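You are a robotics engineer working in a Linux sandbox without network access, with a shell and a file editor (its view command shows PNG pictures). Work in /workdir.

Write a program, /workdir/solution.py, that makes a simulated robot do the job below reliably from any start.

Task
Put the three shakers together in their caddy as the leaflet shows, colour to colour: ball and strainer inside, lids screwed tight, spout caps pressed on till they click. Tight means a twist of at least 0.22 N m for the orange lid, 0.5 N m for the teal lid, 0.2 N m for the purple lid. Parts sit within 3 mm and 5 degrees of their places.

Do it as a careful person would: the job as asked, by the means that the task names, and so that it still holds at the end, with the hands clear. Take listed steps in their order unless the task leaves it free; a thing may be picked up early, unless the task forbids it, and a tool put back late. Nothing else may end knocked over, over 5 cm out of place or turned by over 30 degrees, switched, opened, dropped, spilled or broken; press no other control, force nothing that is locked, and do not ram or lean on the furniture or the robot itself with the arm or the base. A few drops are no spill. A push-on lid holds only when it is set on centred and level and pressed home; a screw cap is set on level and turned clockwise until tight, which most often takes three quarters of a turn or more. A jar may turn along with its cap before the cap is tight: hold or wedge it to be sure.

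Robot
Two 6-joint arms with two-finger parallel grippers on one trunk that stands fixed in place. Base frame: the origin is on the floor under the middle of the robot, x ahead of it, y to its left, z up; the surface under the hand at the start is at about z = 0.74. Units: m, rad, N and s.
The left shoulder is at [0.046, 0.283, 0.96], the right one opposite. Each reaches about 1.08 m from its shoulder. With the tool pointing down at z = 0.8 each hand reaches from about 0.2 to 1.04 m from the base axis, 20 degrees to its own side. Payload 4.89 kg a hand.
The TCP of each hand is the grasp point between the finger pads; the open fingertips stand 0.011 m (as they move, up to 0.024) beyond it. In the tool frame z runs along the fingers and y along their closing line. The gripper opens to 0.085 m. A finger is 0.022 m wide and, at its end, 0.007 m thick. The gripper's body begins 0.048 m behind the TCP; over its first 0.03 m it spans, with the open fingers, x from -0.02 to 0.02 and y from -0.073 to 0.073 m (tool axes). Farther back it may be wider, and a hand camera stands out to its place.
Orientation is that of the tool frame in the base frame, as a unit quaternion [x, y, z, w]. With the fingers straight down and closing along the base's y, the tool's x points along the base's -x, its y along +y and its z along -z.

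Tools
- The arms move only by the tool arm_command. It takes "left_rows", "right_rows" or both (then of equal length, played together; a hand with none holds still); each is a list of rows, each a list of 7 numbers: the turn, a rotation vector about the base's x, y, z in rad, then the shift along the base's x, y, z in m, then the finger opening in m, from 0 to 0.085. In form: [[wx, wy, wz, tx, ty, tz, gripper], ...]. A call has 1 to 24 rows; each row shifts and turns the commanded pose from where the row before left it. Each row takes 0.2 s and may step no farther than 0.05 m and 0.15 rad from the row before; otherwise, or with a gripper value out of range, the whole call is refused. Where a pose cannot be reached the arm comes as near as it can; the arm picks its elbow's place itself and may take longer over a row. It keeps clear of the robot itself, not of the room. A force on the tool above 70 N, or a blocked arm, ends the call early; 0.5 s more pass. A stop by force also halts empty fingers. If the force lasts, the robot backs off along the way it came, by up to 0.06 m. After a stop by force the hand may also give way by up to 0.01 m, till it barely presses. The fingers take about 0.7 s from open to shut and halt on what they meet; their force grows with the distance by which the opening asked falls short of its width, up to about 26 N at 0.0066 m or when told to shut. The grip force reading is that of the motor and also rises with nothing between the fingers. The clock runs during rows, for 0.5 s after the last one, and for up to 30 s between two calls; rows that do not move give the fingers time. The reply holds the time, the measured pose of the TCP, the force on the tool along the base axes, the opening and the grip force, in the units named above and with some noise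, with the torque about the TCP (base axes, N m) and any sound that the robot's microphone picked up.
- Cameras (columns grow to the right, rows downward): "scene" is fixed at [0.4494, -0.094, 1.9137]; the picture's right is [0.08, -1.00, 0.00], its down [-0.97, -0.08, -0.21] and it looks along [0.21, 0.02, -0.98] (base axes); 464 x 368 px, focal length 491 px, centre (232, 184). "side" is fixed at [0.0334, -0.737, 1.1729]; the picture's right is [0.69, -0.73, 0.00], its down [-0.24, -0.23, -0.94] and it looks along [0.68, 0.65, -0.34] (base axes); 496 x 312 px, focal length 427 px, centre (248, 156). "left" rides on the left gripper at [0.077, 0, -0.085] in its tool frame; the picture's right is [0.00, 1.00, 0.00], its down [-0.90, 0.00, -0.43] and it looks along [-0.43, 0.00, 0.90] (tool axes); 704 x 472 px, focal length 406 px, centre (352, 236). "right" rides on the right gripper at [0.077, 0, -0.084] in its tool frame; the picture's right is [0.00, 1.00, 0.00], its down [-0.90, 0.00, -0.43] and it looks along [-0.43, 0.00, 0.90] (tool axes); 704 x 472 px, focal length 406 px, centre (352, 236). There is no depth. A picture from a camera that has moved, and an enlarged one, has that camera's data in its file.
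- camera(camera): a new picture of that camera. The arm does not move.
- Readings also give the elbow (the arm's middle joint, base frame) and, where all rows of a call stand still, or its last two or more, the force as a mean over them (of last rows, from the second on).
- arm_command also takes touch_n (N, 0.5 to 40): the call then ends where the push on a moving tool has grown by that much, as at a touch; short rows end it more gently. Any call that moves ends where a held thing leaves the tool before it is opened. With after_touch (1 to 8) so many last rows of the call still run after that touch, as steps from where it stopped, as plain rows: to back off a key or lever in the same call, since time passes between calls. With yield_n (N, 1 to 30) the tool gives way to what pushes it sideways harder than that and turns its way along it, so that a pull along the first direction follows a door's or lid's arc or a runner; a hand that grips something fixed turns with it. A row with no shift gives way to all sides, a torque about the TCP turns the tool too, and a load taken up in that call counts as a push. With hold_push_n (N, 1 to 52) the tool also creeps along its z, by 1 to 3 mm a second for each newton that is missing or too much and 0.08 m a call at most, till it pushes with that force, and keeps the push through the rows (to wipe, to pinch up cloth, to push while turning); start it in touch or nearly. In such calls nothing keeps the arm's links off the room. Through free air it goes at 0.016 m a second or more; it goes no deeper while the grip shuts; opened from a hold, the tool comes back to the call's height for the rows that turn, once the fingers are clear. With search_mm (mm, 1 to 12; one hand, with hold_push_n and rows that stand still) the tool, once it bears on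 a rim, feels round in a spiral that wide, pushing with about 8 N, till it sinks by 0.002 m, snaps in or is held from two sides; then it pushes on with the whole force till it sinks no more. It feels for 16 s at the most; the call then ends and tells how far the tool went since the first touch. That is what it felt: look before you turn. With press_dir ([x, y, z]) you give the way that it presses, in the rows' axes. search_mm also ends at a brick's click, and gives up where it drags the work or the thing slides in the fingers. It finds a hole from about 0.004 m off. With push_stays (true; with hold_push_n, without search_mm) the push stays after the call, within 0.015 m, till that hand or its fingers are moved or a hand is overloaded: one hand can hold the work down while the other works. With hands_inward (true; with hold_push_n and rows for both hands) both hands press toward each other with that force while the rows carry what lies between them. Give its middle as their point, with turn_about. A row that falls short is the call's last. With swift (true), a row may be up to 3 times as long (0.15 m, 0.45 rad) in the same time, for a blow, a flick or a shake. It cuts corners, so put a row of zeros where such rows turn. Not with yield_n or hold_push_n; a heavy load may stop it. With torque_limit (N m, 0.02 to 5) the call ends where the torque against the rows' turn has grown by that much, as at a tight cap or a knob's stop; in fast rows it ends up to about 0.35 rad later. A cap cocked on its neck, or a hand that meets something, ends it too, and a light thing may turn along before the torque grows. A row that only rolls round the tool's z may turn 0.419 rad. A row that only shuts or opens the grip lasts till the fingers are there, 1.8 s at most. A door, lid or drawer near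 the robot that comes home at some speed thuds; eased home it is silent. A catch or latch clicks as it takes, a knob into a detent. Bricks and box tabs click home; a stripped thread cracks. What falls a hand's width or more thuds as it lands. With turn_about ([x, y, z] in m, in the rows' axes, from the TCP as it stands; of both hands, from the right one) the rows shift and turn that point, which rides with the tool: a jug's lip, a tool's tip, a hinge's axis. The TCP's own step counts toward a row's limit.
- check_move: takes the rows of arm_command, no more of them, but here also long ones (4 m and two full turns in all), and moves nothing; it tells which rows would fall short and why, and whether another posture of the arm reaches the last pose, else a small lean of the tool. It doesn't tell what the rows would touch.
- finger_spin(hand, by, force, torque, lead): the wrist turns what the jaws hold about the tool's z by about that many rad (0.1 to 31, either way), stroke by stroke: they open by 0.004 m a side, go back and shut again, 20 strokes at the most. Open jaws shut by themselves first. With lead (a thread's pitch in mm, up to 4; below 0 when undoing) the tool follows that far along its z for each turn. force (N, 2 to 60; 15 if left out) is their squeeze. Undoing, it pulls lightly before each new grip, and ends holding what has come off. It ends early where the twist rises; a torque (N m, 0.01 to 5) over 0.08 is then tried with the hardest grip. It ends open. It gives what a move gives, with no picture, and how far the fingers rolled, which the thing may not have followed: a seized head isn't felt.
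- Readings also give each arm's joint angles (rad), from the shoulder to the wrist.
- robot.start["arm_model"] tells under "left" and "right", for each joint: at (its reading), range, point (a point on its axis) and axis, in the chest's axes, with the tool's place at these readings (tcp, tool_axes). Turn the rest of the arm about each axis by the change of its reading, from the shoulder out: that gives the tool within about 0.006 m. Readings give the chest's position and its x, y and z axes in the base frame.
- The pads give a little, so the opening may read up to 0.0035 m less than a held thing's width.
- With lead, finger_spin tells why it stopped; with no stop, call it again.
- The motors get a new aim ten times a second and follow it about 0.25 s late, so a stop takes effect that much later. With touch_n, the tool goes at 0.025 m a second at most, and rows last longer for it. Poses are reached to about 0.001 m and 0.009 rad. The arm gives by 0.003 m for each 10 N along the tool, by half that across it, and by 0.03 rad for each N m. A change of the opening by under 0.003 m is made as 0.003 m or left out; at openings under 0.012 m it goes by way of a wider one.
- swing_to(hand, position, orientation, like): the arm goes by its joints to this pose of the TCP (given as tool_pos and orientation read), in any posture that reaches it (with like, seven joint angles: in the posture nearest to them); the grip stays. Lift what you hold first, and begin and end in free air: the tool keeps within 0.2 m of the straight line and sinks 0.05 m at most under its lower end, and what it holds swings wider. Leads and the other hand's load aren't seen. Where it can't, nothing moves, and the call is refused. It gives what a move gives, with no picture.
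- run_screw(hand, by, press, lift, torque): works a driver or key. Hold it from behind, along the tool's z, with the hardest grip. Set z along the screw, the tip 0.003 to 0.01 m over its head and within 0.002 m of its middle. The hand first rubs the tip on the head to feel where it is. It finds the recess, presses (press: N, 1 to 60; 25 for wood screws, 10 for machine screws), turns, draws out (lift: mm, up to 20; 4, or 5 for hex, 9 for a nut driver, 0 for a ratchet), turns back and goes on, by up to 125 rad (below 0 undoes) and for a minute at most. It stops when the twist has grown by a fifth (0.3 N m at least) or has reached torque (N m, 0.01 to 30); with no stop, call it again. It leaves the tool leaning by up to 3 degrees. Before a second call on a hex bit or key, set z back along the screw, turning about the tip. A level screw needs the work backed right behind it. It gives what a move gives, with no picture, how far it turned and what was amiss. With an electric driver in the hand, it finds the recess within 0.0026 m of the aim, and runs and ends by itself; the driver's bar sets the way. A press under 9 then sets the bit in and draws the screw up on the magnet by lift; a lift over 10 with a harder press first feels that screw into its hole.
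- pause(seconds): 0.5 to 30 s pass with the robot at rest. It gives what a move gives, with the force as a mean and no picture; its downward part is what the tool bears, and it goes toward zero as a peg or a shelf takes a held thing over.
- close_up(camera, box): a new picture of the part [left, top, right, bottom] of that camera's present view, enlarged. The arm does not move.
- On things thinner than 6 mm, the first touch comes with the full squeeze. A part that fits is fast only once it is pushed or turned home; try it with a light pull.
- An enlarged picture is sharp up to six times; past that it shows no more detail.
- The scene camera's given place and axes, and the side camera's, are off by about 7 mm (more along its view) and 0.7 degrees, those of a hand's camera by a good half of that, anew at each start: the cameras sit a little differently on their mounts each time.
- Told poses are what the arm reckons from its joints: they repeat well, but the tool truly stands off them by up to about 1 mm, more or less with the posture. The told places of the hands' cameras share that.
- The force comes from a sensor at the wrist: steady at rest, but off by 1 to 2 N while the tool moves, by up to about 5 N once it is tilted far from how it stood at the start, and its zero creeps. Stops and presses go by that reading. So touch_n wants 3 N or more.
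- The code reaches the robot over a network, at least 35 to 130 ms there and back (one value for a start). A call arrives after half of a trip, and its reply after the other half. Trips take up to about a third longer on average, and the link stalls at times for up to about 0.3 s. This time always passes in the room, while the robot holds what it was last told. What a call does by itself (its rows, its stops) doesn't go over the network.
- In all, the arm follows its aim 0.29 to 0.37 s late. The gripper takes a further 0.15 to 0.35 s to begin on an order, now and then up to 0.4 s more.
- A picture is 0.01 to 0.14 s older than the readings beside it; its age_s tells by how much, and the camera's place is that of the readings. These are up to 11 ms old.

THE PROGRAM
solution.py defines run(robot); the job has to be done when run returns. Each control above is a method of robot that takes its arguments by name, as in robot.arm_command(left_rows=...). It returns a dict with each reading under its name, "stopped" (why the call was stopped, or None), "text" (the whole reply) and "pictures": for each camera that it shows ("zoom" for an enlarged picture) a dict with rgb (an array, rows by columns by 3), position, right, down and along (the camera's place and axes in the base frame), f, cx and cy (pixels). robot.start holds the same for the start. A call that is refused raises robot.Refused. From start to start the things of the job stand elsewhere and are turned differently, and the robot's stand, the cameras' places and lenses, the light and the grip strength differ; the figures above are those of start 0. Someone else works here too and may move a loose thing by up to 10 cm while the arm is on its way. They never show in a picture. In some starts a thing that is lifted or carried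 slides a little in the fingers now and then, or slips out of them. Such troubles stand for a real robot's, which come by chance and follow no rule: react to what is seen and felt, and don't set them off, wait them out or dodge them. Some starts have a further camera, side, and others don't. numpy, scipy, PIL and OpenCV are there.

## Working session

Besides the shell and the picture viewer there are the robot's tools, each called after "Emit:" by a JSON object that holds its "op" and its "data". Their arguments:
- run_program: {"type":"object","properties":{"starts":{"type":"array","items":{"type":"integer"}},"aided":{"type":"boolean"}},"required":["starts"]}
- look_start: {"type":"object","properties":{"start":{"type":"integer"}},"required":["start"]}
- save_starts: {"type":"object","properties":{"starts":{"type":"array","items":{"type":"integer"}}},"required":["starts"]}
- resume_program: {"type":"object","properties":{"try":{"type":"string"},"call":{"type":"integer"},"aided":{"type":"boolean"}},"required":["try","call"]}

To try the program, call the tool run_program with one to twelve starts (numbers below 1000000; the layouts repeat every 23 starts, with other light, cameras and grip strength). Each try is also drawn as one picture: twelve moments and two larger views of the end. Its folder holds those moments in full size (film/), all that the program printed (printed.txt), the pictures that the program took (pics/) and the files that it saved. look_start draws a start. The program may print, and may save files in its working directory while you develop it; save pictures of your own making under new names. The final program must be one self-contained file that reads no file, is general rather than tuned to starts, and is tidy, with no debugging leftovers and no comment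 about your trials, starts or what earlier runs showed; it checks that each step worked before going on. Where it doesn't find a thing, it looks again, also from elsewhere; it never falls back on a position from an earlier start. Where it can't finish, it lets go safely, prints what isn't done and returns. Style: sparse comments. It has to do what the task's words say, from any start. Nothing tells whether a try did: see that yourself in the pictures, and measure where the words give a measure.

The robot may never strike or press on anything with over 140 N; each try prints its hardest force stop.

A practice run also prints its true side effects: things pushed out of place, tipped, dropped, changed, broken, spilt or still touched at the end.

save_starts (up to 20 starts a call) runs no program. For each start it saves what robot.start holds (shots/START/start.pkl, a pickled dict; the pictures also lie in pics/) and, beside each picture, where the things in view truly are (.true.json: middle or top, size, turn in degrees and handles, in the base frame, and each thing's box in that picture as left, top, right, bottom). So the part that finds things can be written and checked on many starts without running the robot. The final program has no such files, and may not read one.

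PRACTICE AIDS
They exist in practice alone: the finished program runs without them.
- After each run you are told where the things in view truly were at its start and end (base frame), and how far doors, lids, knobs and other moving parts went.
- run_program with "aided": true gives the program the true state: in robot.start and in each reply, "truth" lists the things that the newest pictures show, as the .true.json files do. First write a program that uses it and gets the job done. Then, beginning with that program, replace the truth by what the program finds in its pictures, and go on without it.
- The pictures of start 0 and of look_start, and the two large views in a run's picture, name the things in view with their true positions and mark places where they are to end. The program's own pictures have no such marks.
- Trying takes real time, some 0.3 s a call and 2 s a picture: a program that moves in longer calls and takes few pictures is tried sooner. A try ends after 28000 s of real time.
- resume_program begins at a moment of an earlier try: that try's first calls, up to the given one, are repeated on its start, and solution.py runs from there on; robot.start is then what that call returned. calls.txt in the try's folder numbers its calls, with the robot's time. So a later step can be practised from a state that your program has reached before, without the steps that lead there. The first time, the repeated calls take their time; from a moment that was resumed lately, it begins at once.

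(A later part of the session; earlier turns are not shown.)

Emit:
{"op": "run_program", "data": {"starts": [500032,500033,500034,500035,500036,500037,500038,500039,500040,500041,500042,500043]}}

```text
start 500032: the program ran to its end; ended at 1122 s after 561 calls; force stops 0; side effects: none; picture: runs/040_start500032/film.png
truly, at the start (base frame, m): shaker caddy middle [0.645, -0.07, 0.766], turned -90.0 degrees; orange shaker cup middle [0.617, 0.174, 0.803], turned -116.0 degrees; mixing ball middle [0.669, -0.528, 0.755], turned -96.0 degrees; white strainer middle [0.675, 0.446, 0.751], turned -123.0 degrees; teal shaker cup middle [0.611, 0.293, 0.803], turned 73.0 degrees; mixing ball middle [0.75, -0.244, 0.763], turned 83.0 degrees; white strainer middle [0.55, 0.45, 0.751], turned 1.0 degrees; purple shaker cup middle [0.742, 0.093, 0.803], turned 123.0 degrees; mixing ball middle [0.811, -0.46, 0.755], turned 174.0 degrees; white strainer middle [0.858, 0.262, 0.751], turned 8.0 degrees; orange lid middle [0.808, -0.327, 0.768], turned 97.0 degrees; orange spout cap middle [0.71, -0.414, 0.757], turned -107.0 degrees; teal lid middle [0.385, -0.273, 0.762], turned 167.0 degrees; teal spout cap middle [0.516, -0.445, 0.754], turned -160.0 degrees; purple lid middle [0.745, -0.115, 0.77], turned 76.0 degrees; purple spout cap middle [0.549, 0.036, 0.757], turned 142.0 degrees
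truly, at the end (base frame, m): shaker caddy middle [0.646, -0.071, 0.766], turned -90.0 degrees; orange shaker cup middle [0.648, 0.024, 0.809], turned 121.0 degrees; mixing ball middle [0.647, -0.065, 0.773], turned -163.0 degrees; white strainer middle [0.646, -0.166, 0.867], turned 84.0 degrees; teal shaker cup middle [0.647, -0.071, 0.809], turned -65.0 degrees; mixing ball middle [0.646, -0.161, 0.773], turned -76.0 degrees; white strainer middle [0.648, 0.024, 0.867], turned -149.0 degrees; purple shaker cup middle [0.646, -0.167, 0.809], turned -29.0 degrees; mixing ball middle [0.646, 0.018, 0.773], turned 26.0 degrees; white strainer middle [0.647, -0.071, 0.867], turned -101.0 degrees; orange lid middle [0.648, 0.024, 0.874], turned 86.0 degrees; orange spout cap middle [0.648, 0.024, 0.893], turned -112.0 degrees; teal lid middle [0.647, -0.071, 0.875], turned -152.0 degrees; teal spout cap middle [0.647, -0.071, 0.893], turned -155.0 degrees; purple lid middle [0.646, -0.167, 0.874], turned -19.0 degrees; purple spout cap middle [0.646, -0.167, 0.893], turned -177.0 degrees
the fingers missed the white strainer
the white strainer is not where it was
orange shaker: done, lid tight at 0.87 N m
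teal shaker: done, lid tight at 0.92 N m
purple shaker: done, lid tight at 0.59 N m

start 500033: the program ran to its end; ended at 1027 s after 549 calls; force stops 0; side effects: none; picture: runs/040_start500033/film.png
truly, at the start (base frame, m): shaker caddy middle [0.595, -0.17, 0.766], turned -90.0 degrees; orange shaker cup middle [0.487, 0.255, 0.803], turned -23.0 degrees; mixing ball middle [0.684, -0.657, 0.755], turned -106.0 degrees; white strainer middle [0.582, 0.222, 0.759], turned -42.0 degrees; teal shaker cup middle [0.692, 0.307, 0.795], turned 163.0 degrees; mixing ball middle [0.687, -0.362, 0.763], turned -10.0 degrees; white strainer middle [0.483, -0.055, 0.759], turned -133.0 degrees; purple shaker cup middle [0.843, 0.172, 0.795], turned 119.0 degrees; mixing ball middle [0.55, -0.586, 0.763], turned 30.0 degrees; white strainer middle [0.655, 0.089, 0.759], turned -60.0 degrees; orange lid middle [0.472, -0.593, 0.767], turned -12.0 degrees; orange spout cap middle [0.672, -0.402, 0.757], turned 69.0 degrees; teal lid middle [0.877, -0.428, 0.762], turned -137.0 degrees; teal spout cap middle [0.496, -0.34, 0.757], turned 54.0 degrees; purple lid middle [0.502, -0.221, 0.77], turned 98.0 degrees; purple spout cap middle [0.79, -0.47, 0.749], turned -35.0 degrees
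truly, at the end (base frame, m): shaker caddy middle [0.596, -0.17, 0.766], turned -90.0 degrees; orange shaker cup middle [0.597, -0.075, 0.809], turned -142.0 degrees; mixing ball middle [0.597, -0.079, 0.773], turned 127.0 degrees; white strainer middle [0.596, -0.265, 0.867], turned -149.0 degrees; teal shaker cup middle [0.596, -0.169, 0.809], turned -16.0 degrees; mixing ball middle [0.596, -0.265, 0.773], turned 151.0 degrees; white strainer middle [0.596, -0.169, 0.867], turned 124.0 degrees; purple shaker cup middle [0.596, -0.265, 0.809], turned 16.0 degrees; mixing ball middle [0.597, -0.168, 0.773], turned -106.0 degrees; white strainer middle [0.596, -0.075, 0.867], turned -173.0 degrees; orange lid middle [0.597, -0.075, 0.874], turned 50.0 degrees; orange spout cap middle [0.597, -0.075, 0.893], turned 65.0 degrees; teal lid middle [0.596, -0.169, 0.875], turned -134.0 degrees; teal spout cap middle [0.596, -0.169, 0.893], turned 41.0 degrees; purple lid middle [0.596, -0.265, 0.874], turned 118.0 degrees; purple spout cap middle [0.596, -0.265, 0.893], turned -28.0 degrees
the teal lid has moved
orange shaker: done, lid tight at 0.60 N m
teal shaker: done, lid tight at 0.89 N m
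purple shaker: done, lid tight at 0.67 N m

start 500034: the program ran to its end; ended at 1138 s after 569 calls; force stops 0; side effects: none; picture: runs/040_start500034/film.png
truly, at the start (base frame, m): shaker caddy middle [0.595, -0.12, 0.766], turned -90.0 degrees; orange shaker cup middle [0.48, -0.058, 0.803], turned 153.0 degrees; mixing ball middle [0.489, -0.377, 0.763], turned 94.0 degrees; white strainer middle [0.849, 0.13, 0.751], turned -90.0 degrees; teal shaker cup middle [0.394, 0.135, 0.766], turned 87.0 degrees; mixing ball middle [0.441, -0.356, 0.755], turned 81.0 degrees; white strainer middle [0.703, -0.014, 0.759], turned 176.0 degrees; purple shaker cup middle [0.43, 0.359, 0.795], turned 61.0 degrees; mixing ball middle [0.495, -0.313, 0.763], turned 114.0 degrees; white strainer middle [0.631, 0.318, 0.757], turned 42.0 degrees; orange lid middle [0.746, -0.554, 0.767], turned -137.0 degrees; orange spout cap middle [0.756, -0.426, 0.753], turned -47.0 degrees; teal lid middle [0.693, -0.31, 0.77], turned 100.0 degrees; teal spout cap middle [0.546, -0.352, 0.757], turned -103.0 degrees; purple lid middle [0.488, -0.549, 0.768], turned -87.0 degrees; purple spout cap middle [0.349, -0.224, 0.749], turned -112.0 degrees
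truly, at the end (base frame, m): shaker caddy middle [0.596, -0.119, 0.766], turned -90.0 degrees; orange shaker cup middle [0.598, -0.023, 0.809], turned 88.0 degrees; mixing ball middle [0.598, -0.214, 0.773], turned -58.0 degrees; white strainer middle [0.597, -0.023, 0.867], turned -150.0 degrees; teal shaker cup middle [0.597, -0.118, 0.809], turned 42.0 degrees; mixing ball middle [0.6, -0.028, 0.773], turned -23.0 degrees; white strainer middle [0.597, -0.213, 0.867], turned 62.0 degrees; purple shaker cup middle [0.597, -0.213, 0.809], turned -74.0 degrees; mixing ball middle [0.598, -0.117, 0.773], turned -68.0 degrees; white strainer middle [0.597, -0.118, 0.867], turned -99.0 degrees; orange lid middle [0.598, -0.023, 0.874], turned -53.0 degrees; orange spout cap middle [0.598, -0.023, 0.893], turned -62.0 degrees; teal lid middle [0.597, -0.118, 0.875], turned 127.0 degrees; teal spout cap middle [0.597, -0.118, 0.893], turned -107.0 degrees; purple lid middle [0.597, -0.213, 0.874], turned -72.0 degrees; purple spout cap middle [0.597, -0.213, 0.893], turned -145.0 degrees
the teal cup has moved
orange shaker: done, lid tight at 0.75 N m
teal shaker: done, lid tight at 0.92 N m
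purple shaker: done, lid tight at 0.60 N m

start 500035: the program ran to its end; ended at 1133 s after 601 calls; force stops 0; side effects: none; picture: runs/040_start500035/film.png
truly, at the start (base frame, m): shaker caddy middle [0.645, -0.02, 0.766], turned -90.0 degrees; orange shaker cup middle [0.645, 0.467, 0.795], turned 100.0 degrees; mixing ball middle [0.661, -0.213, 0.763], turned 147.0 degrees; white strainer middle [0.51, 0.135, 0.756], turned -79.0 degrees; teal shaker cup middle [0.903, 0.247, 0.795], turned 43.0 degrees; mixing ball middle [0.525, -0.439, 0.763], turned 54.0 degrees; white strainer middle [0.539, 0.284, 0.759], turned -50.0 degrees; purple shaker cup middle [0.533, 0.022, 0.803], turned -89.0 degrees; mixing ball middle [0.815, -0.391, 0.755], turned -31.0 degrees; white strainer middle [0.641, 0.313, 0.759], turned -91.0 degrees; orange lid middle [0.657, -0.514, 0.762], turned 117.0 degrees; orange spout cap middle [0.738, -0.116, 0.757], turned -51.0 degrees; teal lid middle [0.58, -0.25, 0.77], turned -171.0 degrees; teal spout cap middle [0.448, -0.167, 0.749], turned 18.0 degrees; purple lid middle [0.527, -0.11, 0.77], turned 108.0 degrees; purple spout cap middle [0.87, -0.332, 0.749], turned -48.0 degrees
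truly, at the end (base frame, m): shaker caddy middle [0.646, -0.021, 0.766], turned -90.0 degrees; orange shaker cup middle [0.645, 0.075, 0.809], turned -49.0 degrees; mixing ball middle [0.649, -0.12, 0.773], turned -22.0 degrees; white strainer middle [0.645, 0.074, 0.867], turned 166.0 degrees; teal shaker cup middle [0.645, -0.021, 0.809], turned -137.0 degrees; mixing ball middle [0.643, -0.028, 0.773], turned -115.0 degrees; white strainer middle [0.645, -0.022, 0.867], turned 155.0 degrees; purple shaker cup middle [0.646, -0.115, 0.809], turned -164.0 degrees; mixing ball middle [0.646, 0.069, 0.773], turned 180.0 degrees; white strainer middle [0.646, -0.115, 0.867], turned 162.0 degrees; orange lid middle [0.645, 0.075, 0.874], turned 164.0 degrees; orange spout cap middle [0.645, 0.075, 0.893], turned -102.0 degrees; teal lid middle [0.645, -0.021, 0.875], turned 157.0 degrees; teal spout cap middle [0.645, -0.021, 0.893], turned -17.0 degrees; purple lid middle [0.646, -0.115, 0.874], turned 135.0 degrees; purple spout cap middle [0.646, -0.115, 0.893], turned -80.0 degrees
orange shaker: done, lid tight at 0.67 N m
teal shaker: done, lid tight at 0.89 N m
purple shaker: done, lid tight at 0.59 N m

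start 500036: the program ran to its end; ended at 1110 s after 565 calls; force stops 0; side effects: none; picture: runs/040_start500036/film.png
truly, at the start (base frame, m): shaker caddy middle [0.645, -0.12, 0.766], turned -90.0 degrees; orange shaker cup middle [0.664, 0.399, 0.795], turned -31.0 degrees; mixing ball middle [0.622, -0.513, 0.763], turned -94.0 degrees; white strainer middle [0.538, -0.167, 0.759], turned 110.0 degrees; teal shaker cup middle [0.873, 0.174, 0.795], turned -52.0 degrees; mixing ball middle [0.678, -0.592, 0.755], turned 80.0 degrees; white strainer middle [0.567, 0.24, 0.759], turned -6.0 degrees; purple shaker cup middle [0.64, 0.08, 0.803], turned 92.0 degrees; mixing ball middle [0.753, -0.532, 0.763], turned -139.0 degrees; white strainer middle [0.512, 0.113, 0.756], turned 89.0 degrees; orange lid middle [0.807, -0.441, 0.768], turned -97.0 degrees; orange spout cap middle [0.732, -0.405, 0.757], turned 11.0 degrees; teal lid middle [0.716, -0.464, 0.77], turned 179.0 degrees; teal spout cap middle [0.531, -0.506, 0.757], turned 76.0 degrees; purple lid middle [0.505, -0.365, 0.767], turned 53.0 degrees; purple spout cap middle [0.559, -0.094, 0.757], turned 145.0 degrees
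truly, at the end (base frame, m): shaker caddy middle [0.645, -0.12, 0.766], turned -90.0 degrees; orange shaker cup middle [0.647, -0.025, 0.809], turned 179.0 degrees; mixing ball middle [0.652, -0.217, 0.773], turned 83.0 degrees; white strainer middle [0.647, -0.025, 0.867], turned -65.0 degrees; teal shaker cup middle [0.647, -0.121, 0.809], turned 144.0 degrees; mixing ball middle [0.651, -0.03, 0.773], turned -47.0 degrees; white strainer middle [0.646, -0.215, 0.867], turned -138.0 degrees; purple shaker cup middle [0.646, -0.216, 0.809], turned -25.0 degrees; mixing ball middle [0.647, -0.121, 0.773], turned 88.0 degrees; white strainer middle [0.646, -0.121, 0.867], turned -33.0 degrees; orange lid middle [0.647, -0.025, 0.874], turned -105.0 degrees; orange spout cap middle [0.647, -0.025, 0.893], turned 13.0 degrees; teal lid middle [0.647, -0.121, 0.875], turned -177.0 degrees; teal spout cap middle [0.647, -0.121, 0.893], turned 86.0 degrees; purple lid middle [0.646, -0.216, 0.874], turned 76.0 degrees; purple spout cap middle [0.646, -0.216, 0.893], turned 123.0 degrees
the left arm stopped in row 10 (left hand): the held thing left the tool; the commanded pose is now the measured one
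orange shaker: done, lid tight at 0.68 N m
teal shaker: done, lid tight at 0.91 N m
purple shaker: done, lid tight at 0.72 N m

start 500037: the program ran to its end; ended at 1166 s after 594 calls; force stops 0; side effects: none; picture: runs/040_start500037/film.png
truly, at the start (base frame, m): shaker caddy middle [0.595, -0.07, 0.766], turned -90.0 degrees; orange shaker cup middle [0.822, 0.233, 0.766], turned 96.0 degrees; mixing ball middle [0.487, -0.073, 0.763], turned -22.0 degrees; white strainer middle [0.481, 0.017, 0.759], turned -29.0 degrees; teal shaker cup middle [0.732, 0.291, 0.803], turned 163.0 degrees; mixing ball middle [0.76, -0.472, 0.755], turned -25.0 degrees; white strainer middle [0.331, 0.05, 0.751], turned -109.0 degrees; purple shaker cup middle [0.658, 0.147, 0.803], turned 54.0 degrees; mixing ball middle [0.454, -0.27, 0.755], turned -174.0 degrees; white strainer middle [0.686, 0.426, 0.751], turned 48.0 degrees; orange lid middle [0.682, -0.363, 0.77], turned 75.0 degrees; orange spout cap middle [0.384, -0.431, 0.749], turned 158.0 degrees; teal lid middle [0.403, -0.186, 0.762], turned -29.0 degrees; teal spout cap middle [0.466, -0.468, 0.754], turned 157.0 degrees; purple lid middle [0.822, -0.392, 0.762], turned -100.0 degrees; purple spout cap middle [0.695, -0.453, 0.757], turned 77.0 degrees
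truly, at the end (base frame, m): shaker caddy middle [0.596, -0.071, 0.766], turned -90.0 degrees; orange shaker cup middle [0.596, 0.023, 0.809], turned 138.0 degrees; mixing ball middle [0.6, -0.171, 0.773], turned 157.0 degrees; white strainer middle [0.596, 0.024, 0.867], turned -134.0 degrees; teal shaker cup middle [0.597, -0.07, 0.809], turned -15.0 degrees; mixing ball middle [0.596, -0.068, 0.773], turned 172.0 degrees; white strainer middle [0.597, -0.071, 0.867], turned 148.0 degrees; purple shaker cup middle [0.597, -0.166, 0.809], turned -64.0 degrees; mixing ball middle [0.595, 0.024, 0.773], turned 24.0 degrees; white strainer middle [0.597, -0.166, 0.867], turned -99.0 degrees; orange lid middle [0.596, 0.023, 0.874], turned 102.0 degrees; orange spout cap middle [0.596, 0.023, 0.893], turned 157.0 degrees; teal lid middle [0.597, -0.07, 0.875], turned -38.0 degrees; teal spout cap middle [0.597, -0.07, 0.893], turned 132.0 degrees; purple lid middle [0.597, -0.166, 0.874], turned -93.0 degrees; purple spout cap middle [0.597, -0.166, 0.893], turned 79.0 degrees
the fingers missed the white strainer
the white strainer is not where it was
orange shaker: done, lid tight at 0.75 N m
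teal shaker: done, lid tight at 0.90 N m
purple shaker: done, lid tight at 0.63 N m

start 500038: the program ran to its end; ended at 1221 s after 626 calls; force stops 0; side effects: none; picture: runs/040_start500038/film.png
truly, at the start (base frame, m): shaker caddy middle [0.645, -0.02, 0.766], turned -90.0 degrees; orange shaker cup middle [0.445, 0.188, 0.766], turned 90.0 degrees; mixing ball middle [0.505, -0.29, 0.755], turned 135.0 degrees; white strainer middle [0.548, 0.223, 0.759], turned -93.0 degrees; teal shaker cup middle [0.874, 0.294, 0.766], turned 94.0 degrees; mixing ball middle [0.545, -0.168, 0.763], turned -2.0 degrees; white strainer middle [0.706, 0.328, 0.759], turned 159.0 degrees; purple shaker cup middle [0.743, -0.114, 0.803], turned -60.0 degrees; mixing ball middle [0.544, -0.37, 0.763], turned -150.0 degrees; white strainer middle [0.547, 0.409, 0.759], turned -126.0 degrees; orange lid middle [0.657, -0.537, 0.762], turned -43.0 degrees; orange spout cap middle [0.806, -0.272, 0.753], turned 124.0 degrees; teal lid middle [0.751, -0.408, 0.77], turned 50.0 degrees; teal spout cap middle [0.599, -0.404, 0.757], turned -62.0 degrees; purple lid middle [0.714, -0.282, 0.77], turned 97.0 degrees; purple spout cap middle [0.435, -0.441, 0.749], turned 101.0 degrees
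truly, at the end (base frame, m): shaker caddy middle [0.646, -0.02, 0.766], turned -90.0 degrees; orange shaker cup middle [0.647, 0.076, 0.809], turned -27.0 degrees; mixing ball middle [0.648, -0.025, 0.773], turned 34.0 degrees; white strainer middle [0.644, -0.115, 0.867], turned 176.0 degrees; teal shaker cup middle [0.647, -0.019, 0.809], turned 125.0 degrees; mixing ball middle [0.646, 0.071, 0.773], turned -111.0 degrees; white strainer middle [0.647, -0.018, 0.867], turned 75.0 degrees; purple shaker cup middle [0.645, -0.115, 0.809], turned 158.0 degrees; mixing ball middle [0.649, -0.119, 0.773], turned 89.0 degrees; white strainer middle [0.647, 0.076, 0.867], turned 152.0 degrees; orange lid middle [0.647, 0.076, 0.874], turned 35.0 degrees; orange spout cap middle [0.647, 0.076, 0.893], turned 118.0 degrees; teal lid middle [0.647, -0.019, 0.875], turned 139.0 degrees; teal spout cap middle [0.647, -0.019, 0.893], turned -66.0 degrees; purple lid middle [0.645, -0.115, 0.874], turned 146.0 degrees; purple spout cap middle [0.645, -0.115, 0.893], turned 102.0 degrees
orange shaker: done, lid tight at 0.69 N m
teal shaker: done, lid tight at 0.93 N m
purple shaker: done, lid tight at 0.66 N m

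start 500039: the program ran to its end; ended at 1193 s after 604 calls; force stops 0; side effects: none; picture: runs/040_start500039/film.png
truly, at the start (base frame, m): shaker caddy middle [0.695, -0.12, 0.766], turned -90.0 degrees; orange shaker cup middle [0.582, 0.287, 0.803], turned 150.0 degrees; mixing ball middle [0.751, -0.299, 0.763], turned 145.0 degrees; white strainer middle [0.761, 0.372, 0.751], turned -103.0 degrees; teal shaker cup middle [0.751, 0.275, 0.803], turned 77.0 degrees; mixing ball middle [0.561, -0.252, 0.755], turned -72.0 degrees; white strainer middle [0.862, 0.184, 0.755], turned 14.0 degrees; purple shaker cup middle [0.784, -0.124, 0.803], turned 172.0 degrees; mixing ball middle [0.584, -0.374, 0.763], turned -113.0 degrees; white strainer middle [0.577, 0.113, 0.759], turned -153.0 degrees; orange lid middle [0.642, -0.564, 0.768], turned 81.0 degrees; orange spout cap middle [0.448, -0.249, 0.749], turned -140.0 degrees; teal lid middle [0.762, -0.386, 0.77], turned 6.0 degrees; teal spout cap middle [0.603, -0.14, 0.757], turned -175.0 degrees; purple lid middle [0.848, -0.56, 0.767], turned -162.0 degrees; purple spout cap middle [0.609, -0.202, 0.757], turned 45.0 degrees
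truly, at the end (base frame, m): shaker caddy middle [0.695, -0.121, 0.766], turned -90.0 degrees; orange shaker cup middle [0.696, -0.026, 0.809], turned 40.0 degrees; mixing ball middle [0.691, -0.217, 0.773], turned 4.0 degrees; white strainer middle [0.695, -0.121, 0.867], turned 97.0 degrees; teal shaker cup middle [0.695, -0.121, 0.809], turned -107.0 degrees; mixing ball middle [0.701, -0.029, 0.773], turned 140.0 degrees; white strainer middle [0.694, -0.218, 0.867], turned 46.0 degrees; purple shaker cup middle [0.694, -0.218, 0.809], turned 6.0 degrees; mixing ball middle [0.698, -0.121, 0.773], turned 80.0 degrees; white strainer middle [0.695, -0.027, 0.867], turned 89.0 degrees; orange lid middle [0.696, -0.026, 0.874], turned 94.0 degrees; orange spout cap middle [0.696, -0.026, 0.893], turned -163.0 degrees; teal lid middle [0.695, -0.121, 0.875], turned 26.0 degrees; teal spout cap middle [0.695, -0.121, 0.893], turned 133.0 degrees; purple lid middle [0.694, -0.218, 0.874], turned -151.0 degrees; purple spout cap middle [0.694, -0.218, 0.893], turned 18.0 degrees
the left arm stopped in row 10 (left hand): the held thing left the tool; the commanded pose is now the measured one
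orange shaker: done, lid tight at 0.78 N m
teal shaker: done, lid tight at 0.88 N m
purple shaker: done, lid tight at 0.60 N m

start 500040: the program ran to its end; ended at 1027 s after 536 calls; force stops 0; side effects: none; picture: runs/040_start500040/film.png
truly, at the start (base frame, m): shaker caddy middle [0.595, -0.17, 0.766], turned -90.0 degrees; orange shaker cup middle [0.517, 0.072, 0.803], turned -149.0 degrees; mixing ball middle [0.589, -0.351, 0.763], turned 38.0 degrees; white strainer middle [0.77, 0.113, 0.751], turned 23.0 degrees; teal shaker cup middle [0.613, 0.342, 0.795], turned -125.0 degrees; mixing ball middle [0.699, -0.23, 0.763], turned 131.0 degrees; white strainer middle [0.468, -0.181, 0.757], turned 30.0 degrees; purple shaker cup middle [0.422, -0.017, 0.795], turned 73.0 degrees; mixing ball middle [0.598, -0.465, 0.768], turned -26.0 degrees; white strainer middle [0.514, 0.209, 0.759], turned -4.0 degrees; orange lid middle [0.744, -0.555, 0.77], turned -143.0 degrees; orange spout cap middle [0.366, -0.41, 0.749], turned 18.0 degrees; teal lid middle [0.45, -0.379, 0.767], turned -83.0 degrees; teal spout cap middle [0.699, -0.315, 0.757], turned -150.0 degrees; purple lid middle [0.691, -0.398, 0.77], turned 84.0 degrees; purple spout cap middle [0.489, -0.25, 0.757], turned 80.0 degrees
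truly, at the end (base frame, m): shaker caddy middle [0.595, -0.171, 0.766], turned -90.0 degrees; orange shaker cup middle [0.597, -0.075, 0.809], turned 64.0 degrees; mixing ball middle [0.595, -0.173, 0.773], turned -155.0 degrees; white strainer middle [0.596, -0.267, 0.867], turned -85.0 degrees; teal shaker cup middle [0.596, -0.172, 0.809], turned 92.0 degrees; mixing ball middle [0.598, -0.272, 0.773], turned -81.0 degrees; white strainer middle [0.597, -0.076, 0.867], turned -151.0 degrees; purple shaker cup middle [0.596, -0.266, 0.809], turned 12.0 degrees; mixing ball middle [0.598, -0.077, 0.773], turned -176.0 degrees; white strainer middle [0.596, -0.172, 0.867], turned -134.0 degrees; orange lid middle [0.597, -0.075, 0.874], turned -95.0 degrees; orange spout cap middle [0.597, -0.075, 0.893], turned 13.0 degrees; teal lid middle [0.596, -0.172, 0.875], turned -56.0 degrees; teal spout cap middle [0.596, -0.172, 0.893], turned -171.0 degrees; purple lid middle [0.596, -0.266, 0.874], turned 111.0 degrees; purple spout cap middle [0.596, -0.266, 0.893], turned 59.0 degrees
orange shaker: done, lid tight at 0.77 N m
teal shaker: done, lid tight at 0.89 N m
purple shaker: done, lid tight at 0.61 N m

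start 500041: the program ran to its end; ended at 1264 s after 623 calls; force stops 0; side effects: none; picture: runs/040_start500041/film.png
truly, at the start (base frame, m): shaker caddy middle [0.645, -0.12, 0.766], turned -90.0 degrees; orange shaker cup middle [0.561, -0.054, 0.803], turned -95.0 degrees; mixing ball middle [0.496, -0.162, 0.755], turned -147.0 degrees; white strainer middle [0.469, 0.004, 0.751], turned 38.0 degrees; teal shaker cup middle [0.887, 0.118, 0.765], turned 83.0 degrees; mixing ball middle [0.557, -0.185, 0.763], turned -178.0 degrees; white strainer middle [0.954, 0.255, 0.752], turned 180.0 degrees; purple shaker cup middle [0.537, 0.156, 0.803], turned -44.0 degrees; mixing ball middle [0.757, -0.602, 0.755], turned 107.0 degrees; white strainer middle [0.712, 0.252, 0.759], turned 26.0 degrees; orange lid middle [0.503, -0.416, 0.767], turned 35.0 degrees; orange spout cap middle [0.59, -0.582, 0.749], turned -82.0 degrees; teal lid middle [0.769, -0.523, 0.77], turned -57.0 degrees; teal spout cap middle [0.37, -0.511, 0.749], turned -79.0 degrees; purple lid middle [0.743, -0.366, 0.77], turned -134.0 degrees; purple spout cap middle [0.483, -0.223, 0.749], turned 46.0 degrees
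truly, at the end (base frame, m): shaker caddy middle [0.646, -0.12, 0.766], turned -90.0 degrees; orange shaker cup middle [0.647, -0.024, 0.809], turned 159.0 degrees; mixing ball middle [0.651, -0.022, 0.773], turned 36.0 degrees; white strainer middle [0.647, -0.12, 0.867], turned -63.0 degrees; teal shaker cup middle [0.647, -0.12, 0.809], turned -96.0 degrees; mixing ball middle [0.648, -0.116, 0.773], turned 8.0 degrees; white strainer middle [0.647, -0.024, 0.867], turned 63.0 degrees; purple shaker cup middle [0.646, -0.215, 0.809], turned -166.0 degrees; mixing ball middle [0.647, -0.208, 0.773], turned 21.0 degrees; white strainer middle [0.646, -0.215, 0.867], turned -105.0 degrees; orange lid middle [0.647, -0.024, 0.874], turned 65.0 degrees; orange spout cap middle [0.647, -0.024, 0.893], turned -39.0 degrees; teal lid middle [0.647, -0.12, 0.875], turned -15.0 degrees; teal spout cap middle [0.647, -0.12, 0.893], turned -62.0 degrees; purple lid middle [0.646, -0.215, 0.874], turned -98.0 degrees; purple spout cap middle [0.646, -0.215, 0.893], turned 20.0 degrees
there is no room to grasp the teal cup
the white strainer is not where it was
orange shaker: done, lid tight at 0.67 N m
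teal shaker: done, lid tight at 0.90 N m
purple shaker: done, lid tight at 0.80 N m

start 500042: the program ran to its end; ended at 1035 s after 537 calls; force stops 0; side effects: none; picture: runs/040_start500042/film.png
truly, at the start (base frame, m): shaker caddy middle [0.595, -0.12, 0.766], turned -90.0 degrees; orange shaker cup middle [0.814, 0.2, 0.795], turned -115.0 degrees; mixing ball middle [0.46, -0.441, 0.755], turned 116.0 degrees; white strainer middle [0.516, 0.074, 0.759], turned -177.0 degrees; teal shaker cup middle [0.691, 0.307, 0.803], turned -36.0 degrees; mixing ball middle [0.456, -0.34, 0.755], turned 28.0 degrees; white strainer middle [0.461, 0.174, 0.756], turned -12.0 degrees; purple shaker cup middle [0.506, 0.36, 0.795], turned -74.0 degrees; mixing ball middle [0.601, -0.568, 0.755], turned 103.0 degrees; white strainer middle [0.631, 0.413, 0.751], turned -96.0 degrees; orange lid middle [0.709, -0.578, 0.767], turned 97.0 degrees; orange spout cap middle [0.649, -0.347, 0.757], turned 161.0 degrees; teal lid middle [0.803, -0.42, 0.762], turned -102.0 degrees; teal spout cap middle [0.508, -0.529, 0.757], turned 35.0 degrees; purple lid middle [0.505, -0.182, 0.77], turned -81.0 degrees; purple spout cap middle [0.394, -0.215, 0.749], turned -53.0 degrees
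truly, at the end (base frame, m): shaker caddy middle [0.596, -0.12, 0.766], turned -90.0 degrees; orange shaker cup middle [0.597, -0.025, 0.809], turned 92.0 degrees; mixing ball middle [0.597, -0.126, 0.773], turned -31.0 degrees; white strainer middle [0.596, -0.121, 0.867], turned 67.0 degrees; teal shaker cup middle [0.596, -0.121, 0.809], turned 157.0 degrees; mixing ball middle [0.595, -0.031, 0.773], turned -134.0 degrees; white strainer middle [0.597, -0.025, 0.867], turned -128.0 degrees; purple shaker cup middle [0.596, -0.217, 0.809], turned 141.0 degrees; mixing ball middle [0.595, -0.221, 0.773], turned 42.0 degrees; white strainer middle [0.596, -0.217, 0.867], turned 112.0 degrees; orange lid middle [0.597, -0.025, 0.874], turned 144.0 degrees; orange spout cap middle [0.597, -0.025, 0.893], turned 149.0 degrees; teal lid middle [0.596, -0.121, 0.875], turned -95.0 degrees; teal spout cap middle [0.596, -0.121, 0.893], turned 45.0 degrees; purple lid middle [0.596, -0.217, 0.874], turned -67.0 degrees; purple spout cap middle [0.596, -0.217, 0.893], turned -87.0 degrees
orange shaker: done, lid tight at 0.61 N m
teal shaker: done, lid tight at 0.89 N m
purple shaker: done, lid tight at 0.63 N m

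start 500043: the program ran to its end; ended at 1445 s after 722 calls; force stops 0; side effects: none; picture: runs/040_start500043/film.png
truly, at the start (base frame, m): shaker caddy middle [0.745, -0.02, 0.766], turned -90.0 degrees; orange shaker cup middle [0.482, 0.203, 0.795], turned 119.0 degrees; mixing ball middle [0.835, -0.497, 0.755], turned 114.0 degrees; white strainer middle [0.637, -0.037, 0.759], turned 31.0 degrees; teal shaker cup middle [0.786, 0.51, 0.795], turned -52.0 degrees; mixing ball middle [0.817, -0.291, 0.763], turned -113.0 degrees; white strainer middle [0.632, 0.363, 0.759], turned 97.0 degrees; purple shaker cup middle [0.795, 0.199, 0.803], turned 39.0 degrees; mixing ball middle [0.608, -0.406, 0.755], turned -179.0 degrees; white strainer middle [0.631, 0.16, 0.759], turned 94.0 degrees; orange lid middle [0.878, -0.419, 0.77], turned -23.0 degrees; orange spout cap middle [0.7, -0.436, 0.757], turned -141.0 degrees; teal lid middle [0.92, -0.329, 0.767], turned -15.0 degrees; teal spout cap middle [0.576, -0.279, 0.749], turned 180.0 degrees; purple lid middle [0.605, -0.188, 0.767], turned 39.0 degrees; purple spout cap middle [0.827, -0.029, 0.757], turned -156.0 degrees
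truly, at the end (base frame, m): shaker caddy middle [0.745, -0.02, 0.766], turned -90.0 degrees; orange shaker cup middle [0.745, 0.074, 0.809], turned 149.0 degrees; mixing ball middle [0.835, -0.497, 0.755], turned 114.0 degrees; white strainer middle [0.637, -0.037, 0.759], turned 31.0 degrees; teal shaker cup middle [0.745, -0.02, 0.809], turned -88.0 degrees; mixing ball middle [0.817, -0.291, 0.763], turned -113.0 degrees; white strainer middle [0.632, 0.363, 0.759], turned 97.0 degrees; purple shaker cup middle [0.745, -0.115, 0.809], turned 68.0 degrees; mixing ball middle [0.555, -0.441, 0.755], turned 153.0 degrees; white strainer middle [0.631, 0.16, 0.759], turned 94.0 degrees; orange lid middle [0.878, -0.419, 0.77], turned -23.0 degrees; orange spout cap middle [0.7, -0.436, 0.757], turned -141.0 degrees; teal lid middle [0.92, -0.329, 0.767], turned -15.0 degrees; teal spout cap middle [0.576, -0.279, 0.749], turned 180.0 degrees; purple lid middle [0.605, -0.188, 0.767], turned 39.0 degrees; purple spout cap middle [0.827, -0.029, 0.757], turned -156.0 degrees
orange shaker: not done: ball, strainer, lid, twist, cap, click
teal shaker: not done: ball, strainer, lid, twist, cap, click
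purple shaker: not done: ball, strainer, lid, twist, cap, click
```

```bash
cd /workdir; cat runs/040_start500043/printed.txt | head -80; ls runs/040_start500043; ls runs/040_start500043/pics | wc -l; cat dev/pics.py; cat dev/bare.py
```

```text
orange shaker: not done: ball, strainer, lid, twist, cap, click
teal shaker: not done: ball, strainer, lid, twist, cap, click
purple shaker: not done: ball, strainer, lid, twist, cap, click
calls.txt
film
film.png
pics
printed.txt
solution.py
300
import sys, glob, cv2, json, os, numpy as np
sys.path.insert(0,'/workdir'); from dump import sheet
def files(run):
    F=sorted((f for f in glob.glob(f'/workdir/runs/{run}/pics/*.png') if not os.path.basename(f).startswith('000')), key=lambda f:int(os.path.basename(f).split('_')[0]))
    C=[int(l.split()[0]) for l in open(f'/workdir/runs/{run}/calls.txt') if 'camera' in l]
    return dict(zip(C[::-1],F[::-1]))
if __name__=='__main__':
    run=sys.argv[1]; cols=int(sys.argv[2]); sc=float(sys.argv[3]); ims=[]; crop=None; F=files(run)
    for a in sys.argv[4:]:
        if a.startswith('crop='): crop=list(map(int,a[5:].split(','))); continue
        for n in ([k for k in sorted(F) if int(a.split('-')[0])<=k<=int(a.split('-')[1])] if '-' in a else [int(a)]):
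            im=cv2.imread(F[n])[:,:,::-1]
            if crop: im=im[crop[1]:crop[3],crop[0]:crop[2]]
            im=cv2.resize(im,None,fx=sc,fy=sc,interpolation=cv2.INTER_AREA if sc<1 else cv2.INTER_CUBIC)
            cv2.putText(im,str(n),(3,14),0,.5,(255,0,0),1,cv2.LINE_AA); ims.append(im)
    sheet(ims,'/workdir/tmp/a.png',cols)
# views of a run of the final build (no log): bare(run) -> job with calibrated mounts, view(n, width)
exec(open('/workdir/dev/state.py').read())
import json
from pics import files
class Fake:
    def __init__(s): s.start=pickle.load(open('/workdir/shots/400015/start.pkl','rb'))
def bare(run):
    F=files(run); job=Job(Fake())
    def view(n,width=OPEN):
        d=json.load(open(F[n][:-3]+'json')); arm=getattr(job,F[n][:-4].split('_')[-1]); d['rgb']=cv2.imread(F[n])[:,:,::-1].copy()
        Rc=np.column_stack([d[k] for k in ('right','down','along')]); s,c=np.sin(CAMERA_TILT),np.cos(CAMERA_TILT)
        R=Rotation.from_matrix(Rc@np.array([[0,1,0],[-c,0,-s],[-s,0,c]])).as_matrix()
        arm.at,arm.width=pose(R,d['position']-R@CAMERA_PLACE),width
        return View(d,arm)
    N=sorted(F); group=[Thing('well', colour, pose(p=[0, WELL_SPACING * (1 - i), WELL_HEIGHT])) for i, colour in enumerate(COLOURS)]
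    assert find_caddy(view(N[0]),group); job.shakers={w.colour:{'well':w} for w in group}
    for arm in job.arms[::-1]:
        M=[n for n in N[1:] if F[n].endswith(arm.name+'.png')][:4]; calibrate(arm,[view(n) for n in M],group)
    job.mat=pose(p=job.caddy[1].p*[1,1,0]); job.leaflet=shifted(job.mat,.16*AHEAD)
    return job,view
```

View /workdir/runs/040_start500043/film.png

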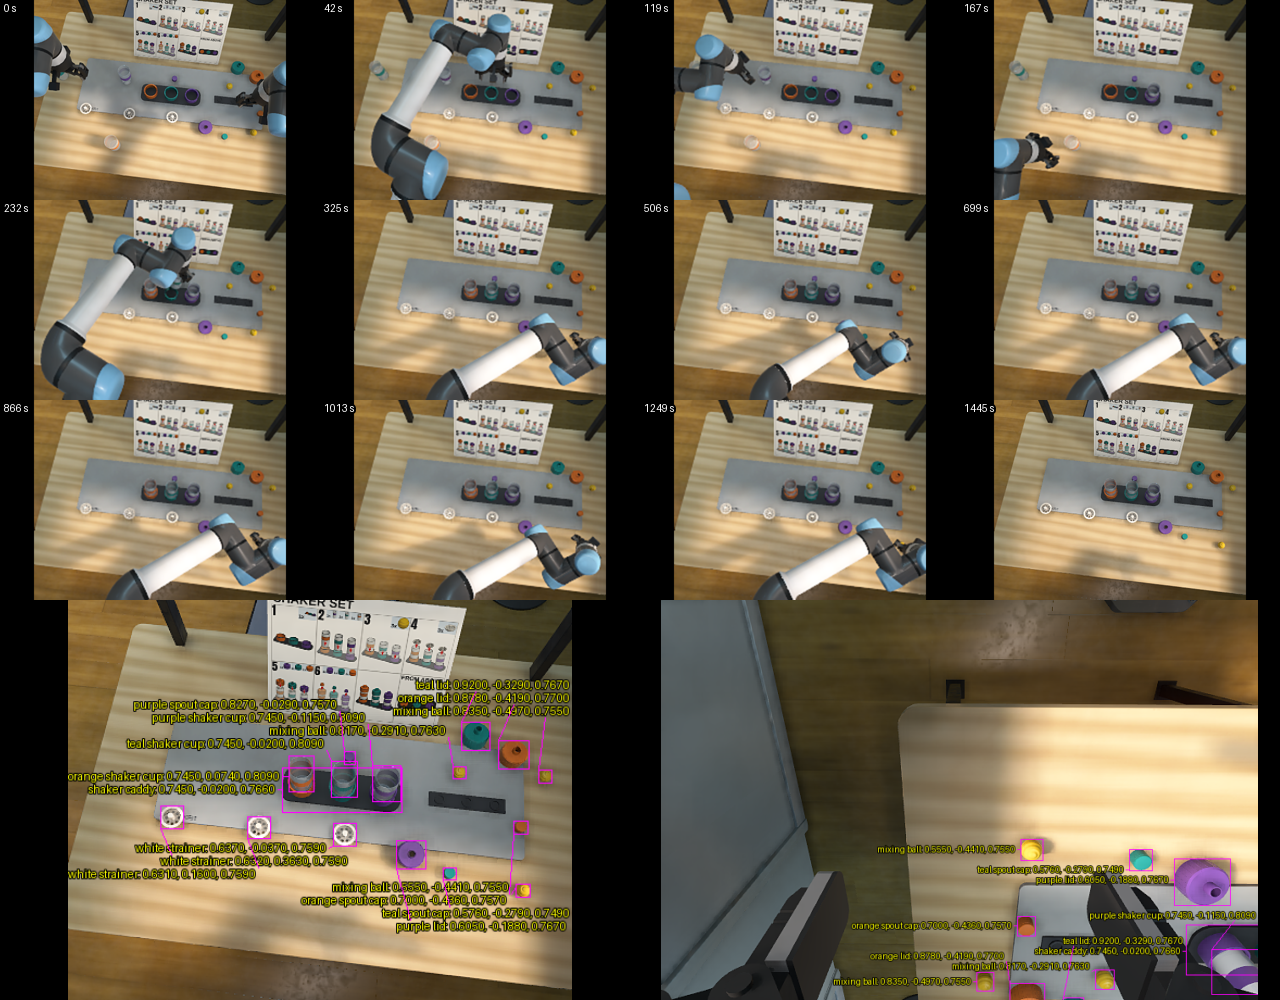

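```bash
cd /workdir; sed -n 105,190p runs/040_start500043/calls.txt | cut -c1-200; export OMP_NUM_THREADS=1; python dev/pics.py 040_start500043 4 0.45 110-190
```

```text
105 239.2 s arm_command
106 240.8 s arm_command
107 243.2 s arm_command
108 244.8 s arm_command
109 245.0 s camera
110 254.8 s arm_command
111 254.9 s camera
112 256.8 s arm_command
113 256.9 s camera
114 259.5 s arm_command
115 261.0 s arm_command
116 261.2 s camera
117 262.7 s arm_command
118 266.1 s arm_command
119 267.7 s arm_command
120 269.5 s arm_command
121 273.3 s arm_command
122 274.7 s arm_command
123 277.3 s arm_command
124 278.7 s arm_command
125 280.3 s arm_command
126 287.4 s arm_command
127 289.7 s arm_command
128 289.8 s camera
129 291.7 s arm_command
130 291.8 s camera
131 294.1 s arm_command
132 296.1 s arm_command
133 296.2 s camera
134 297.9 s arm_command
135 301.1 s arm_command
136 302.7 s arm_command
137 304.5 s arm_command
138 307.7 s arm_command
139 309.1 s arm_command
140 311.7 s arm_command
141 313.3 s arm_command
142 314.9 s arm_command
143 321.6 s arm_command
144 323.2 s arm_command
145 323.4 s camera
146 325.2 s arm_command
147 325.3 s camera
148 327.6 s arm_command
149 329.4 s arm_command
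150 329.5 s camera
151 331.0 s arm_command
152 334.4 s arm_command
153 336.6 s arm_command
154 338.4 s arm_command
155 341.6 s arm_command
156 343.0 s arm_command
157 345.7 s arm_command
158 347.1 s arm_command
159 348.7 s arm_command
160 354.1 s arm_command
161 356.4 s arm_command
162 356.5 s camera
163 358.3 s arm_command
164 358.4 s camera
165 360.9 s arm_command
166 362.6 s arm_command
167 362.7 s camera
168 364.1 s arm_command
169 367.3 s arm_command
170 369.6 s arm_command
171 371.4 s arm_command
172 374.5 s arm_command
173 375.9 s arm_command
174 378.5 s arm_command
175 379.9 s arm_command
176 381.5 s arm_command
177 388.1 s arm_command
178 389.9 s arm_command
179 390.0 s camera
180 391.9 s arm_command
181 392.0 s camera
182 394.3 s arm_command
183 396.1 s arm_command
184 396.3 s camera
185 397.7 s arm_command
186 400.9 s arm_command
187 402.5 s arm_command
188 404.3 s arm_command
189 407.8 s arm_command
190 409.2 s arm_command
```

Emit:
{"op": "save_starts", "data": {"starts": [500043]}}

```text
shots/500043: start.pkl, pics/000_scene.true.json, pics/000_right.true.json, pics/000_left.true.json, pics/000_side.true.json
```

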